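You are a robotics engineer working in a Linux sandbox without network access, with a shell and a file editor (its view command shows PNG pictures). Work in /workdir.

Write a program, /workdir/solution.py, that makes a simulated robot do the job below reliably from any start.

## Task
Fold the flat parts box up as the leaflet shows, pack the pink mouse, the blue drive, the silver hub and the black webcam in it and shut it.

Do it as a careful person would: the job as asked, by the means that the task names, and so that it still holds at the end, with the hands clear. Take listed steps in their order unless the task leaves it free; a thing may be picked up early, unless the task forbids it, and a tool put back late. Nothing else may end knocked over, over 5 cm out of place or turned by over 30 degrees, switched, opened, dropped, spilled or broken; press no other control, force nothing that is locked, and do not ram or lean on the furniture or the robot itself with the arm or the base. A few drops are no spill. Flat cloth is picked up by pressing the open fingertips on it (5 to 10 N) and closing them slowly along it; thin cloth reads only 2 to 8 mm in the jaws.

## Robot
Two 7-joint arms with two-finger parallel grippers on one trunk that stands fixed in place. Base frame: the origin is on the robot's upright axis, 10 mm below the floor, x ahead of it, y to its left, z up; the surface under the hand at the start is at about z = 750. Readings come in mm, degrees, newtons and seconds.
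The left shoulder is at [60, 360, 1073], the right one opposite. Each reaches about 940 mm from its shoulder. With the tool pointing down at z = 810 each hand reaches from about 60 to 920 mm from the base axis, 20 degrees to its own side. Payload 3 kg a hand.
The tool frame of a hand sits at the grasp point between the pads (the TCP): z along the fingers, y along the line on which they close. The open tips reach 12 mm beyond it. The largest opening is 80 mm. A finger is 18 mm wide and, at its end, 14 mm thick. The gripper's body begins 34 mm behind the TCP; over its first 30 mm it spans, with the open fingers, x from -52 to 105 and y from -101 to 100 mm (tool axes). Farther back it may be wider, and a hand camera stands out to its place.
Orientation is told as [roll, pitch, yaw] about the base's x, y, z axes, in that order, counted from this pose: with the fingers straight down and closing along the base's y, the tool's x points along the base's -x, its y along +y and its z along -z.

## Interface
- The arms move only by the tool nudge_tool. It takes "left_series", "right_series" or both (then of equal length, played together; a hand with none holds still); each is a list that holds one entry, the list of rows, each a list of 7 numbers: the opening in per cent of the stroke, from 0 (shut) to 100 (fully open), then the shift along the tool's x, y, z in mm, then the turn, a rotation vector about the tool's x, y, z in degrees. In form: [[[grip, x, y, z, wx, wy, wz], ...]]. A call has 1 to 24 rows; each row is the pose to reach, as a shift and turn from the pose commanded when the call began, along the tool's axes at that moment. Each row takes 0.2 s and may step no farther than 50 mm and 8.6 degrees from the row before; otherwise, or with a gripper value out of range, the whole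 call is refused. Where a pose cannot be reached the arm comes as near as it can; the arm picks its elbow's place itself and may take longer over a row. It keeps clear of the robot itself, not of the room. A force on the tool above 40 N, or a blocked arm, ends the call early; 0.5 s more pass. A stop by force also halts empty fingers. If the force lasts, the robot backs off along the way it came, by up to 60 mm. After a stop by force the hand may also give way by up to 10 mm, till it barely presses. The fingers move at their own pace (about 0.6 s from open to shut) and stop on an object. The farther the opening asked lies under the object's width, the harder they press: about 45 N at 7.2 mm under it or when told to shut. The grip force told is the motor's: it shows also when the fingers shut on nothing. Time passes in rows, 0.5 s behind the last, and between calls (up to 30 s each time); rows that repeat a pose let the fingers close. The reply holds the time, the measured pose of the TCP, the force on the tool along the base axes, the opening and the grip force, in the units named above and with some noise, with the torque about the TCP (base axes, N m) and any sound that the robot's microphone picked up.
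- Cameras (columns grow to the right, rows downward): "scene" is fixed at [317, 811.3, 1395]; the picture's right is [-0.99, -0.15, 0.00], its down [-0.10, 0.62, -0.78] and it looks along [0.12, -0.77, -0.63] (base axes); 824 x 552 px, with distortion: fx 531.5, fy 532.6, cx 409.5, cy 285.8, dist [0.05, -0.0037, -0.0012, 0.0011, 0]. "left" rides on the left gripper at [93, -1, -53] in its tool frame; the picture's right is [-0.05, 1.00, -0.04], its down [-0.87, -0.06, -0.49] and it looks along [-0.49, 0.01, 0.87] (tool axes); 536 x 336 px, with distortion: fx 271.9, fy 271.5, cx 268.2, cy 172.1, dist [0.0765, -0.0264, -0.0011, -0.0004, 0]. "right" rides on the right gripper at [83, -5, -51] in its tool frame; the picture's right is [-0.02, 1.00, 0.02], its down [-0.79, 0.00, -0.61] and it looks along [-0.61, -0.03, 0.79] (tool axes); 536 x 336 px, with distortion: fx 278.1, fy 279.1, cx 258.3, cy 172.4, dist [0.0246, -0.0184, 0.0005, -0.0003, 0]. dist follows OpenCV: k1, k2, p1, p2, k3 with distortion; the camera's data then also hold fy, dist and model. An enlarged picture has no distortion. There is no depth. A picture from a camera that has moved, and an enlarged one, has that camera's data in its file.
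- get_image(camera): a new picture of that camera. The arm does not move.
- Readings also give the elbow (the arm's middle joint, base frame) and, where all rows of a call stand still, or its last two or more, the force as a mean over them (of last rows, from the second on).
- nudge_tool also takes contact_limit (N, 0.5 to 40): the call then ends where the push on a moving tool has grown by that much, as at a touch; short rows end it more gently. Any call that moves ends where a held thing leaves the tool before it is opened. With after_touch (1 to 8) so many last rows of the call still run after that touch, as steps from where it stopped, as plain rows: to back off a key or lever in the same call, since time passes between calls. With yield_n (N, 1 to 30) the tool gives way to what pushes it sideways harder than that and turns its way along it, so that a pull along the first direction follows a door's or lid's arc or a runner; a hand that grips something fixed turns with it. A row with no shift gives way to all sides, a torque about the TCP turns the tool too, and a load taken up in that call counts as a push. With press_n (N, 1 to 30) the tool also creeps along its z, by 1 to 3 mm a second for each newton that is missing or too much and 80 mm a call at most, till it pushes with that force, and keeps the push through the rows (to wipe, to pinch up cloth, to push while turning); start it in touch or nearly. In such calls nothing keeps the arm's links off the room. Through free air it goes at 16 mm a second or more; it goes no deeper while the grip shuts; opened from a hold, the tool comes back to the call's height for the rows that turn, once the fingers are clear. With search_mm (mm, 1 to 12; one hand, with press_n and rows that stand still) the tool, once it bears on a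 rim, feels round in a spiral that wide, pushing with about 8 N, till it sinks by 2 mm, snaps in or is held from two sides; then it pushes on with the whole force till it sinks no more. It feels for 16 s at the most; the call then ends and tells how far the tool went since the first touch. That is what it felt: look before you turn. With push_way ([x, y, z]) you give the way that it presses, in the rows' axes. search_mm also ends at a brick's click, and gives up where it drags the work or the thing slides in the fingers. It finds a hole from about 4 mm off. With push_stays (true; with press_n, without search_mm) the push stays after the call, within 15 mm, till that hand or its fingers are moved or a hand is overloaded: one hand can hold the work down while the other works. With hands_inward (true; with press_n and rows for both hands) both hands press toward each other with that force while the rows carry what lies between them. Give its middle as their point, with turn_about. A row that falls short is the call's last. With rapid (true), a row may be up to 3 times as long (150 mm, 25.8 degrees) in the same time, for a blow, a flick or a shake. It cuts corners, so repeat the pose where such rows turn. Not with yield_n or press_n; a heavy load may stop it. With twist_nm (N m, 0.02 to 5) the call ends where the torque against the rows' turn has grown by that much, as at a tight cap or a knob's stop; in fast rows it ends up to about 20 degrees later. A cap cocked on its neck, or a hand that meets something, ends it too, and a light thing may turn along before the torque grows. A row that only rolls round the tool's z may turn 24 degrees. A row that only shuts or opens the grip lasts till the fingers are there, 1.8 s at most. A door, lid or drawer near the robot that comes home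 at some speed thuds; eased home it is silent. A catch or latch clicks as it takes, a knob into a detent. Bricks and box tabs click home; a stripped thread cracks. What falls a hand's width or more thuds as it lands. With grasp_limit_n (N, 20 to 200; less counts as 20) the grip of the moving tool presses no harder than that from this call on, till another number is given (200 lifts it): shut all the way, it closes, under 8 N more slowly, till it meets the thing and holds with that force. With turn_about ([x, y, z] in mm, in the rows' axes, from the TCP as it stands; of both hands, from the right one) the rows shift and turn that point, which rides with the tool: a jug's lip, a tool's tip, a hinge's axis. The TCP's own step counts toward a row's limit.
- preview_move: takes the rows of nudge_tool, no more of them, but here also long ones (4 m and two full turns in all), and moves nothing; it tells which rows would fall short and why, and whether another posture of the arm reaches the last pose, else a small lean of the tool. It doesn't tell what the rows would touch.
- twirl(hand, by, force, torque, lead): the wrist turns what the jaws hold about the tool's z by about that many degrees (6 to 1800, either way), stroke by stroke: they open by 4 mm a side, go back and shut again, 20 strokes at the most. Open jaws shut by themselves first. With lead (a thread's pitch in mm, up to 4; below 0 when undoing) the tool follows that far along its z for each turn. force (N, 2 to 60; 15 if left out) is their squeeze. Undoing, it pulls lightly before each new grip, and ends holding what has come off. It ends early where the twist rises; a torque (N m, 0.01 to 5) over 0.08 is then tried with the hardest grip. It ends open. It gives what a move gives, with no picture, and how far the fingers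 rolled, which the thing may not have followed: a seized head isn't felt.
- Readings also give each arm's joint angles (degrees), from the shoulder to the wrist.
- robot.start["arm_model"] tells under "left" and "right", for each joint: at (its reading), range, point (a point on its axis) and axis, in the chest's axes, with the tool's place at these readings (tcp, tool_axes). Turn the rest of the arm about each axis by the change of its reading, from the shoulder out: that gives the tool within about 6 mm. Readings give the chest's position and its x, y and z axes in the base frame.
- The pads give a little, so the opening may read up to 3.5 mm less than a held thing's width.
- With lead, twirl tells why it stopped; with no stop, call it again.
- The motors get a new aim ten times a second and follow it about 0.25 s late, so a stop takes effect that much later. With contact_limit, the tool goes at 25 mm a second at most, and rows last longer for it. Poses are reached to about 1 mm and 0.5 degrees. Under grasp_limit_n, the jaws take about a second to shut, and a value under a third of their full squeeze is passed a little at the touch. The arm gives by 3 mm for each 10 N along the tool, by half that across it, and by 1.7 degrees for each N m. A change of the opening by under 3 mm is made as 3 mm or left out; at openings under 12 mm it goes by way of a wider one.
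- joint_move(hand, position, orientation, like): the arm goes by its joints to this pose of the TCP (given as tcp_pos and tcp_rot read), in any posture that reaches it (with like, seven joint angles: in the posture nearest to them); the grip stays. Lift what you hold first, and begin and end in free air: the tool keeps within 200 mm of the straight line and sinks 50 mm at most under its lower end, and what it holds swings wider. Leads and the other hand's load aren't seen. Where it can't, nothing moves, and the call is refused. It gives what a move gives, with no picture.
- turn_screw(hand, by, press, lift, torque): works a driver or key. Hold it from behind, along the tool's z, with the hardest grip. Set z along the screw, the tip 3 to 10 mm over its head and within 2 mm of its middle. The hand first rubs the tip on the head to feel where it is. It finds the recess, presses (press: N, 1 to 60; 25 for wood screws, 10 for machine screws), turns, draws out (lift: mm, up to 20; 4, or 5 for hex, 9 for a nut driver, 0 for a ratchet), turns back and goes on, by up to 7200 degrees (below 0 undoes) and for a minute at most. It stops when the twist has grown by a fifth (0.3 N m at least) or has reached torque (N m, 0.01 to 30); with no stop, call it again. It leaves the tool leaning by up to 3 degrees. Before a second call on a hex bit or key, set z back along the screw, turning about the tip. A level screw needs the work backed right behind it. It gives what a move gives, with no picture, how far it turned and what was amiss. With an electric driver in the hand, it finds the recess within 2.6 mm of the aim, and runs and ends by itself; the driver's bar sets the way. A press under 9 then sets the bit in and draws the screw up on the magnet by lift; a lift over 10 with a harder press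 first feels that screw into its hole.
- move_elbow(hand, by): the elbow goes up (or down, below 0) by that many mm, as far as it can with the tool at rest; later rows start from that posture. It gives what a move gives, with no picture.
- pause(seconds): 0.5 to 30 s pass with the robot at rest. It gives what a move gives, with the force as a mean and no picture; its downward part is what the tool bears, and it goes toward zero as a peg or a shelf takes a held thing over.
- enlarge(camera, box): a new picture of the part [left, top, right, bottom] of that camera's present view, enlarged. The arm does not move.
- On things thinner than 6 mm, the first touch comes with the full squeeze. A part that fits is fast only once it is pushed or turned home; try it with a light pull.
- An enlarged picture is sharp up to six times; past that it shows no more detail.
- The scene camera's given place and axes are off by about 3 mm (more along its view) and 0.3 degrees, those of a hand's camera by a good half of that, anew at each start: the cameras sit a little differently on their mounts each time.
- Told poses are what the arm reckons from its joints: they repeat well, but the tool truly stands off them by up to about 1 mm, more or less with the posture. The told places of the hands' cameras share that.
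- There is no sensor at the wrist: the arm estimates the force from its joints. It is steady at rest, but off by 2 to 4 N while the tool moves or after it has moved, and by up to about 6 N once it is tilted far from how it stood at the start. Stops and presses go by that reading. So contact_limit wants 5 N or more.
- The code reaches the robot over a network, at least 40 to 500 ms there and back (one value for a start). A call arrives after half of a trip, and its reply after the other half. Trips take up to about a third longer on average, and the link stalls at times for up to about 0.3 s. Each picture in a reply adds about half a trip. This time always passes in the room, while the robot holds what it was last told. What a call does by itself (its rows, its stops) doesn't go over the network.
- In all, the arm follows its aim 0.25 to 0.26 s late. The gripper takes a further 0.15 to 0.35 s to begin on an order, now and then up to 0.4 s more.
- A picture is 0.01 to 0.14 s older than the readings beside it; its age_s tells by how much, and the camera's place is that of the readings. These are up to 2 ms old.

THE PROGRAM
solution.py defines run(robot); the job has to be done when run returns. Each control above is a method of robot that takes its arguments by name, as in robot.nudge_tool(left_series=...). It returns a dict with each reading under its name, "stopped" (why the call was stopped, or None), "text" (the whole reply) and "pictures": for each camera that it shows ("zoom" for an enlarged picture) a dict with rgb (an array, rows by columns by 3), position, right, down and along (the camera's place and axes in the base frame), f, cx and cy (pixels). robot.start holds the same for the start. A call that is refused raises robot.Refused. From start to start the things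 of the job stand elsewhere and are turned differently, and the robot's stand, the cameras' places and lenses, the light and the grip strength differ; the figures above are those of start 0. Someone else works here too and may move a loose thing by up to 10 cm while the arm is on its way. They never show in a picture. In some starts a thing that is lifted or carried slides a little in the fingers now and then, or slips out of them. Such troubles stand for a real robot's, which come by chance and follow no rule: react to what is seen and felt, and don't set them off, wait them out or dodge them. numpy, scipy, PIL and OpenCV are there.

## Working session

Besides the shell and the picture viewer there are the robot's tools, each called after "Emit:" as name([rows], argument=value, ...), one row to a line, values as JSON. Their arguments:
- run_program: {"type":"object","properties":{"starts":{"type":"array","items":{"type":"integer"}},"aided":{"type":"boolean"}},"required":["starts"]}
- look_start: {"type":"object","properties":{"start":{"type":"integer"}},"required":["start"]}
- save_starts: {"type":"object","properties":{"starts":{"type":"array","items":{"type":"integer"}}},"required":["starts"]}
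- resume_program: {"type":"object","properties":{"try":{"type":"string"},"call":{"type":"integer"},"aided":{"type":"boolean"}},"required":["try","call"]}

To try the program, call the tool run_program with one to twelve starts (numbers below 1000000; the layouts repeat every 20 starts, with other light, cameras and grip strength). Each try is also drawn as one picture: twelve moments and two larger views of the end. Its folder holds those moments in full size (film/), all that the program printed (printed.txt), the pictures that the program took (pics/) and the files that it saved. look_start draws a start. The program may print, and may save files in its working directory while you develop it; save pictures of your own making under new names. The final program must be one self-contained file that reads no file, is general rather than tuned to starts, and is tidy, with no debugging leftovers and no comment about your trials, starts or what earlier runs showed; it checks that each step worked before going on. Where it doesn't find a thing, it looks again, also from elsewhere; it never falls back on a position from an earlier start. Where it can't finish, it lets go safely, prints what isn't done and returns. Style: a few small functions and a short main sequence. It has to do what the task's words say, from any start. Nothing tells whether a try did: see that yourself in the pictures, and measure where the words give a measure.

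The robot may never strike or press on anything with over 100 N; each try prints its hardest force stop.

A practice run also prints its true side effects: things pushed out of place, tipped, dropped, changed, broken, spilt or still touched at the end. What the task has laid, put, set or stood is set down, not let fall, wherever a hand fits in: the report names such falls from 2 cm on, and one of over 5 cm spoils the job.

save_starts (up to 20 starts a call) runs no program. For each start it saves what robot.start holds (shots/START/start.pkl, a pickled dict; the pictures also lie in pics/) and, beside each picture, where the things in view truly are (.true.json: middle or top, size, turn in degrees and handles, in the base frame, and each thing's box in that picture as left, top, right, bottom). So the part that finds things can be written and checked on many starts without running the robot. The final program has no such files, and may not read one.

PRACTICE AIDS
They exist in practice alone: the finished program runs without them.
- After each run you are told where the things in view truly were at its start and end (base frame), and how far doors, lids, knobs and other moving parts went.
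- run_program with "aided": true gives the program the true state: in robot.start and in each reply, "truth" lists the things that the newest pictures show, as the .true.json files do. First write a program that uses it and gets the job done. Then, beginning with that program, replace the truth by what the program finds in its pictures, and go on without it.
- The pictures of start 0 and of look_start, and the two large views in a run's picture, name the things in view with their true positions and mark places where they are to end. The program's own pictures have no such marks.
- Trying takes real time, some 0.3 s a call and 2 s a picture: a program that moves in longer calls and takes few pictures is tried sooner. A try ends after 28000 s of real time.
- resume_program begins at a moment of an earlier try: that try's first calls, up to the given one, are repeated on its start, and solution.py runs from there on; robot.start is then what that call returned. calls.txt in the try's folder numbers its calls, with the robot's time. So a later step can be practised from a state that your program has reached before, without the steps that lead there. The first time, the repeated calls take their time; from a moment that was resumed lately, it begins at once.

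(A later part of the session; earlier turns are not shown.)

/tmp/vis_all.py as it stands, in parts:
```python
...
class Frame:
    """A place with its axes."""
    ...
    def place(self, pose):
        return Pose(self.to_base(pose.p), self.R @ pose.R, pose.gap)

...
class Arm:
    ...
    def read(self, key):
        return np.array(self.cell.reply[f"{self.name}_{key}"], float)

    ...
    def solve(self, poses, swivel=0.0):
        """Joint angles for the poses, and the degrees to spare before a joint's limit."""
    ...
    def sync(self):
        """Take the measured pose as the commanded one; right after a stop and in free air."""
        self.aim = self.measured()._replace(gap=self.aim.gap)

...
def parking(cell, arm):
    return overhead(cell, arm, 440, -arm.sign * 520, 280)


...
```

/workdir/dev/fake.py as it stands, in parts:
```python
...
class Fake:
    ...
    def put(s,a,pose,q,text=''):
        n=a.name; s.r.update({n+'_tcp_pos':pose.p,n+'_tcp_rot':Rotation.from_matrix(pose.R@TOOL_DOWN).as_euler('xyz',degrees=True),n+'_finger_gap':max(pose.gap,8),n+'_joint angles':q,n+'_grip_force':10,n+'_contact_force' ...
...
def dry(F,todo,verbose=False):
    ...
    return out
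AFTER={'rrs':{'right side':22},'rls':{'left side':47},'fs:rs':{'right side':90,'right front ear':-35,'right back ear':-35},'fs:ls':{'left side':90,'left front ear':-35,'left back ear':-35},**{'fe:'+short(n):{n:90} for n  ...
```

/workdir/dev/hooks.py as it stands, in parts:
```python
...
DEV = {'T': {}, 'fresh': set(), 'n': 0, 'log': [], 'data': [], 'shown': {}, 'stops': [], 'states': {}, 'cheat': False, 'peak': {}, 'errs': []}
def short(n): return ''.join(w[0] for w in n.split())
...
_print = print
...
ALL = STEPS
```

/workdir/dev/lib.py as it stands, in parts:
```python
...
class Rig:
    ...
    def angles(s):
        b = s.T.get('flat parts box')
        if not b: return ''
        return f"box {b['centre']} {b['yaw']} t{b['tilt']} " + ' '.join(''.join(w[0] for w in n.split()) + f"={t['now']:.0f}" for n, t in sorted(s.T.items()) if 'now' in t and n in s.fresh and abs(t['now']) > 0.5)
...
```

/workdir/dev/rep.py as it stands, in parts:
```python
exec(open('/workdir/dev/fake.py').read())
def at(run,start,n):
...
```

```bash
cd /workdir; cat > dev/one.py <<'E'
exec(open('/workdir/dev/fake.py').read())
TRAY=[(464,223,-5),(531,152,-3),(556,107,-5),(533,151,-2),(641,221,-12),(532,205,-3),(534,211,-5),(482,165,2),(510,148,-2),(447,268,9),(514,221,1),(533,210,-2),(444,312,13),(533,202,-2),(465,147,4),(556,213,-2),(513,202,-2),(531,149,-3),(456,322,13),(516,253,-1)]
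LID=[(484,216,-17),(538,165,-13),(549,127,-13),(540,151,-14),(621,141,-12),(539,152,-15),(541,151,-13),(462,252,-6),(510,168,-8),(434,281,-7),(534,148,-13),(513,137,-8),(404,365,-3),(513,149,-8),(438,300,-4),(549,153,-4),(506,149,-4),(538,149,-15),(456,255,-5),(503,153,-5)]
def nm(st): return short(st[0].__name__.replace('_',' '))+''.join(':'+short(x) for x in st[1:2])
def fake_at(n,k):
    F=Fake(n); c=F.cell
    for st in ALL[1:k]:
        c.angles.update({'front wall':26} if st[0] is raise_front_wall else AFTER.get(nm(st),{}))
        if st[0] is place_box: x,y,a=(TRAY if st[1]=='tray' else LID)[n]; c.box=Frame((x,y,c.box.origin[2]),a)
        if st[0] is pack: c.things.pop(st[1],None)
    for a in c.arms: p=parking(c,a); F.put(a,c.box.place(p),a.solve([p])[0][0]); a.sync()
    return F
if len(sys.argv)>2:
    V=int(sys.argv[3]) if len(sys.argv)>3 else 0
    def one(n):
        out=[]
        for k in eval(sys.argv[2]):
            F=fake_at(n,k); out+=dry(F,[ALL[k]],V)+['w'+','.join([l.split()[1] for l in DEV['log'] if ' way' in l][:2])+':%.0f'%F.worst[0]]
        return n,out
    import multiprocessing as mp
    _print(' | '.join(' '.join([str(n),*o]) for n,o in mp.get_context('fork').Pool(1 if V else 2).imap(one,eval(sys.argv[1]))))
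E
export OMP_NUM_THREADS=1; python3 dev/one.py "[1,2,4,5,15,17]" "[1]" 2 | cut -c1-200; python3 -c "
exec(open('dev/vis.py').read()); _print(list(enumerate(s[0].__name__[:9] for s in ALL)))";  python3 dev/one.py "[3,4]" "[15]" 4 | cut -c1-200; python3 dev/one.py "[9,18]" "[16]" 4 | cut -c1-200
```

```text
rls/raise_l!room
  why r j6@10:36 rm@2:204 ot@0:-10 cd@7:99 | j6@10:36 rm@2:204 ot@0:-10 cd@6:99 | j6@10:36 rm@2:204 ot@0:-10 cd@8:99 dq14 th42
  why r j7@10:-13 rm@2:204 ot@0:-10 cd@7:99 | j7@10:-8 rm@2:204 ot@0:-10 cd@6:99 | j7@3:-15 rm@2:204 ot@0:-10 cd@8:99 dq358 th79
rls/raise_l!room
  why r j6@10:35 rm@2:204 ot@0:-13 cd@7:99 | j6@10:35 rm@2:204 ot@0:-13 cd@6:99 | j6@10:35 rm@2:204 ot@0:-13 cd@7:99 dq14 th49
  why r j7@10:-0 rm@2:204 ot@0:-13 cd@7:99 | j7@10:4 rm@2:204 ot@0:-13 cd@6:99 | j7@7:-9 rm@2:204 ot@0:-13 cd@7:99 dq14 th71
rls/raise_l!room
  why r j4@2:40 rm@0:142 ot@0:-33 cd@7:99 | j2@2:39 rm@0:134 ot@0:-33 cd@6:99 | j2@2:39 rm@0:142 ot@0:-33 cd@7:99 dq11 th99
  why r j7@2:-2 rm@0:142 ot@0:-33 cd@7:99 | j7@0:-10 rm@0:134 ot@0:-33 cd@6:99 | j7@2:5 rm@0:142 ot@0:-33 cd@7:99 dq11 th99
rls/raise_l!room
  why r j2@2:48 rm@0:41 ot@0:-8 cd@8:99 | j2@10:46 rm@0:28 ot@0:-8 cd@7:99 | j2@2:47 rm@0:55 ot@0:-8 cd@8:99 dq11 th99
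  why r j7@2:17 rm@0:41 ot@0:-8 cd@8:99 | j7@0:8 rm@0:28 ot@0:-8 cd@7:99 | j7@2:25 rm@0:56 ot@0:-8 cd@8:99 dq11 th99
rls/raise_l!room
  why r j6@10:39 rm@2:204 ot@0:-12 cd@6:99 | j6@10:39 rm@2:204 ot@0:-12 cd@6:99 | j6@10:39 rm@2:204 ot@0:-12 cd@6:99 dq12 th59
  why r j6@10:39 rm@2:204 ot@0:-12 cd@6:99 | j6@10:39 rm@2:204 ot@0:-12 cd@6:99 | j7@2:31 rm@2:204 ot@0:-12 cd@6:99 dq12 th99
rls/raise_l!room
  why r j4@0:41 rm@0:172 ot@0:-33 cd@8:99 | j4@0:42 rm@0:155 ot@0:-33 cd@7:99 | j4@0:41 rm@0:190 ot@0:-33 cd@8:99 dq15 th99
  why r j7@0:16 rm@0:172 ot@0:-33 cd@8:99 | j7@2:6 rm@0:155 ot@0:-33 cd@7:99 | j7@0:25 rm@0:190 ot@0:-33 cd@8:99 dq15 th99
1 rls/raise_l!room w4:24 | 2 rls/raise_l!room w4:76 | 4 rls/raise_l!room w6:67 | 5 rls/raise_l!room w4:99 | 15 rls/raise_l!room w4:99 | 17 rls/raise_l!room w4:99
[(0, 'survey'), (1, 'raise_lef'), (2, 'place_box'), (3, 'raise_rig'), (4, 'flatten_s'), (5, 'flatten_s'), (6, 'fold_ear'), (7, 'fold_ear'), (8, 'fold_ear'), (9, 'fold_ear'), (10, 'raise_fro'), (11, 'roll_fron'), (12, 'press_fro'), (13, 'place_box'), (14, 'raise_bac'), (15, 'bend_pane'), (16, 'bend_pane'), (17, 'bend_pane'), (18, 'fold_wing'), (19, 'fold_wing'), (20, 'raise_bac'), (21, 'pack'), (22, 'pack'), (23, 'pack'), (24, 'pack'), (25, 'shut')]
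bp:rw/bend_pa!room
  why l j4@0:-90 rm@6:167 ot@15:65 cd@15:6 | j4@0:-90 rm@6:167 ot@15:61 cd@15:6 | j4@0:-90 rm@6:167 ot@15:73 cd@15:6 dq19 th99
  why l j4@0:-90 rm@9:120 ot@15:65 cd@15:7 | j4@0:-90 rm@9:120 ot@15:61 cd@15:7 | j4@0:-90 rm@9:120 ot@15:70 cd@15:7 dq351 th99
  why l j4@0:-90 rm@10:156 ot@15:40 cd@15:13 | j4@0:-90 rm@10:156 ot@15:32 cd@15:13 | j4@0:-90 rm@10:156 ot@15:51 cd@15:13 dq29 th99
  why l j4@0:-90 rm@9:110 ot@15:40 cd@15:17 | j4@0:-90 rm@9:110 ot@15:32 cd@15:17 | j4@0:-90 rm@9:110 ot@15:51 cd@15:17 dq352 th99
bp:rw/bend_pa!room
  why l j4@0:-90 rm@11:108 ot@15:68 cd@14:9 | j4@0:-90 rm@11:108 ot@15:62 cd@14:9 | j4@0:-90 rm@11:108 ot@15:76 cd@14:9 dq39 th99
  why l j4@0:-90 rm@11:104 ot@15:68 cd@15:7 | j4@0:-90 rm@11:104 ot@15:62 cd@15:7 | j4@0:-90 rm@11:104 ot@15:70 cd@15:7 dq349 th99
  why l j4@0:-90 rm@12:104 ot@15:41 cd@6:6 | j4@0:-90 rm@12:104 ot@15:33 cd@15:14 | j4@0:-90 rm@12:104 ot@15:52 cd@6:5 dq51 th99
  why l j4@0:-90 rm@12:104 ot@15:41 cd@6:6 | j4@0:-90 rm@12:104 ot@15:33 cd@5:16 | j4@0:-90 rm@12:104 ot@15:52 cd@6:5 dq350 th99
3 bp:rw/bend_pa!room w0:99 | 4 bp:rw/bend_pa!room w0:99
bp:lw/bend_pa!room
  why l j4@11:-7 rm@11:29 ot@11:29 cd@15:7 | j4@11:-8 rm@10:9 ot@10:9 cd@15:7 | j4@12:-4 rm@11:74 ot@15:68 cd@15:7 dq29 th99
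  why l j4@11:-7 rm@11:29 ot@11:29 cd@14:10 | j4@11:-8 rm@10:9 ot@10:9 cd@14:10 | j7@10:-9 rm@11:74 ot@11:74 cd@14:10 dq338 th99
  why l j4@11:-12 rm@11:-2 ot@11:-2 cd@15:17 | j4@11:-12 rm@10:-15 ot@10:-15 cd@15:17 | j4@12:-9 rm@12:33 ot@12:33 cd@15:17 dq49 th99
  why l j7@10:-12 rm@11:-2 ot@11:-2 cd@15:16 | j4@11:-12 rm@10:-15 ot@10:-15 cd@15:16 | j7@11:-13 rm@12:33 ot@12:33 cd@15:16 dq338 th99
bp:lw/bend_pa!room
  why l j4@10:-8 rm@10:18 ot@10:18 cd@15:7 | j4@10:-9 rm@9:2 ot@9:2 cd@15:7 | j4@11:-5 rm@11:66 ot@15:66 cd@15:7 dq26 th99
  why l j7@9:-15 rm@10:18 ot@10:18 cd@12:16 | j7@8:-13 rm@9:2 ot@9:2 cd@12:16 | j7@10:-11 rm@11:66 ot@11:66 cd@12:16 dq340 th99
  why l j4@10:-13 rm@10:-12 ot@10:-12 cd@15:17 | j4@10:-14 rm@9:-21 ot@9:-21 cd@15:17 | j4@12:-10 rm@12:37 ot@12:37 cd@15:17 dq40 th99
  why l j4@10:-13 rm@10:-12 ot@10:-12 cd@15:20 | j7@8:-16 rm@9:-21 ot@9:-21 cd@15:20 | j4@12:-10 rm@12:37 ot@12:37 cd@15:20 dq322 th99
9 bp:lw/bend_pa!room w0:88 | 18 bp:lw/bend_pa!room w0:99
```

```bash
cd /workdir && wc -l src/*.py && ls dev old runs | head -80
```

```text
  132 src/10_geometry.py
   81 src/20_blank.py
  178 src/30_arm.py
  209 src/40_plan.py
  211 src/45_sight.py
   50 src/46_things.py
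  158 src/50_look.py
  311 src/62_tray.py
   76 src/64_lid.py
  112 src/70_pack.py
   58 src/80_shut.py
   23 src/90_job.py
 1599 total
dev:
arm.py
chk.py
dry.py
ed.py
evlook.py
evspot.py
ex.py
fake.py
geo.py
grid.py
hooks.py
layouts.pkl
leaf.py
lg
lib.py
maps.py
mk.sh
mont.py
off.py
one.py
ortho.py
pass1.py
pass2.py
poses.npy
rep.py
rs
shut_091.py
spk.py
st
sum.py
trial.py
vis.py

old:
60_crease_pinch.py
hooks_091.py
src_091
src_100
src_103
src_109
src_115

runs:
002_start12
003_start12
004_start12
005_start13
006_start13
007_start13
008_start13
009_start13
010_start13
011_start14
012_start14
013_start14
014_start14
015_start14
016_start14
017_start14
018_start14
019_start14
020_start14
021_start14
022_start14
023_start14
024_start14
025_start14
026_start14
027_start14
028_start14
029_start13
030_start14
031_start14
032_start14
033_start13
033_start14
034_start14
035_start14
036_start14
```

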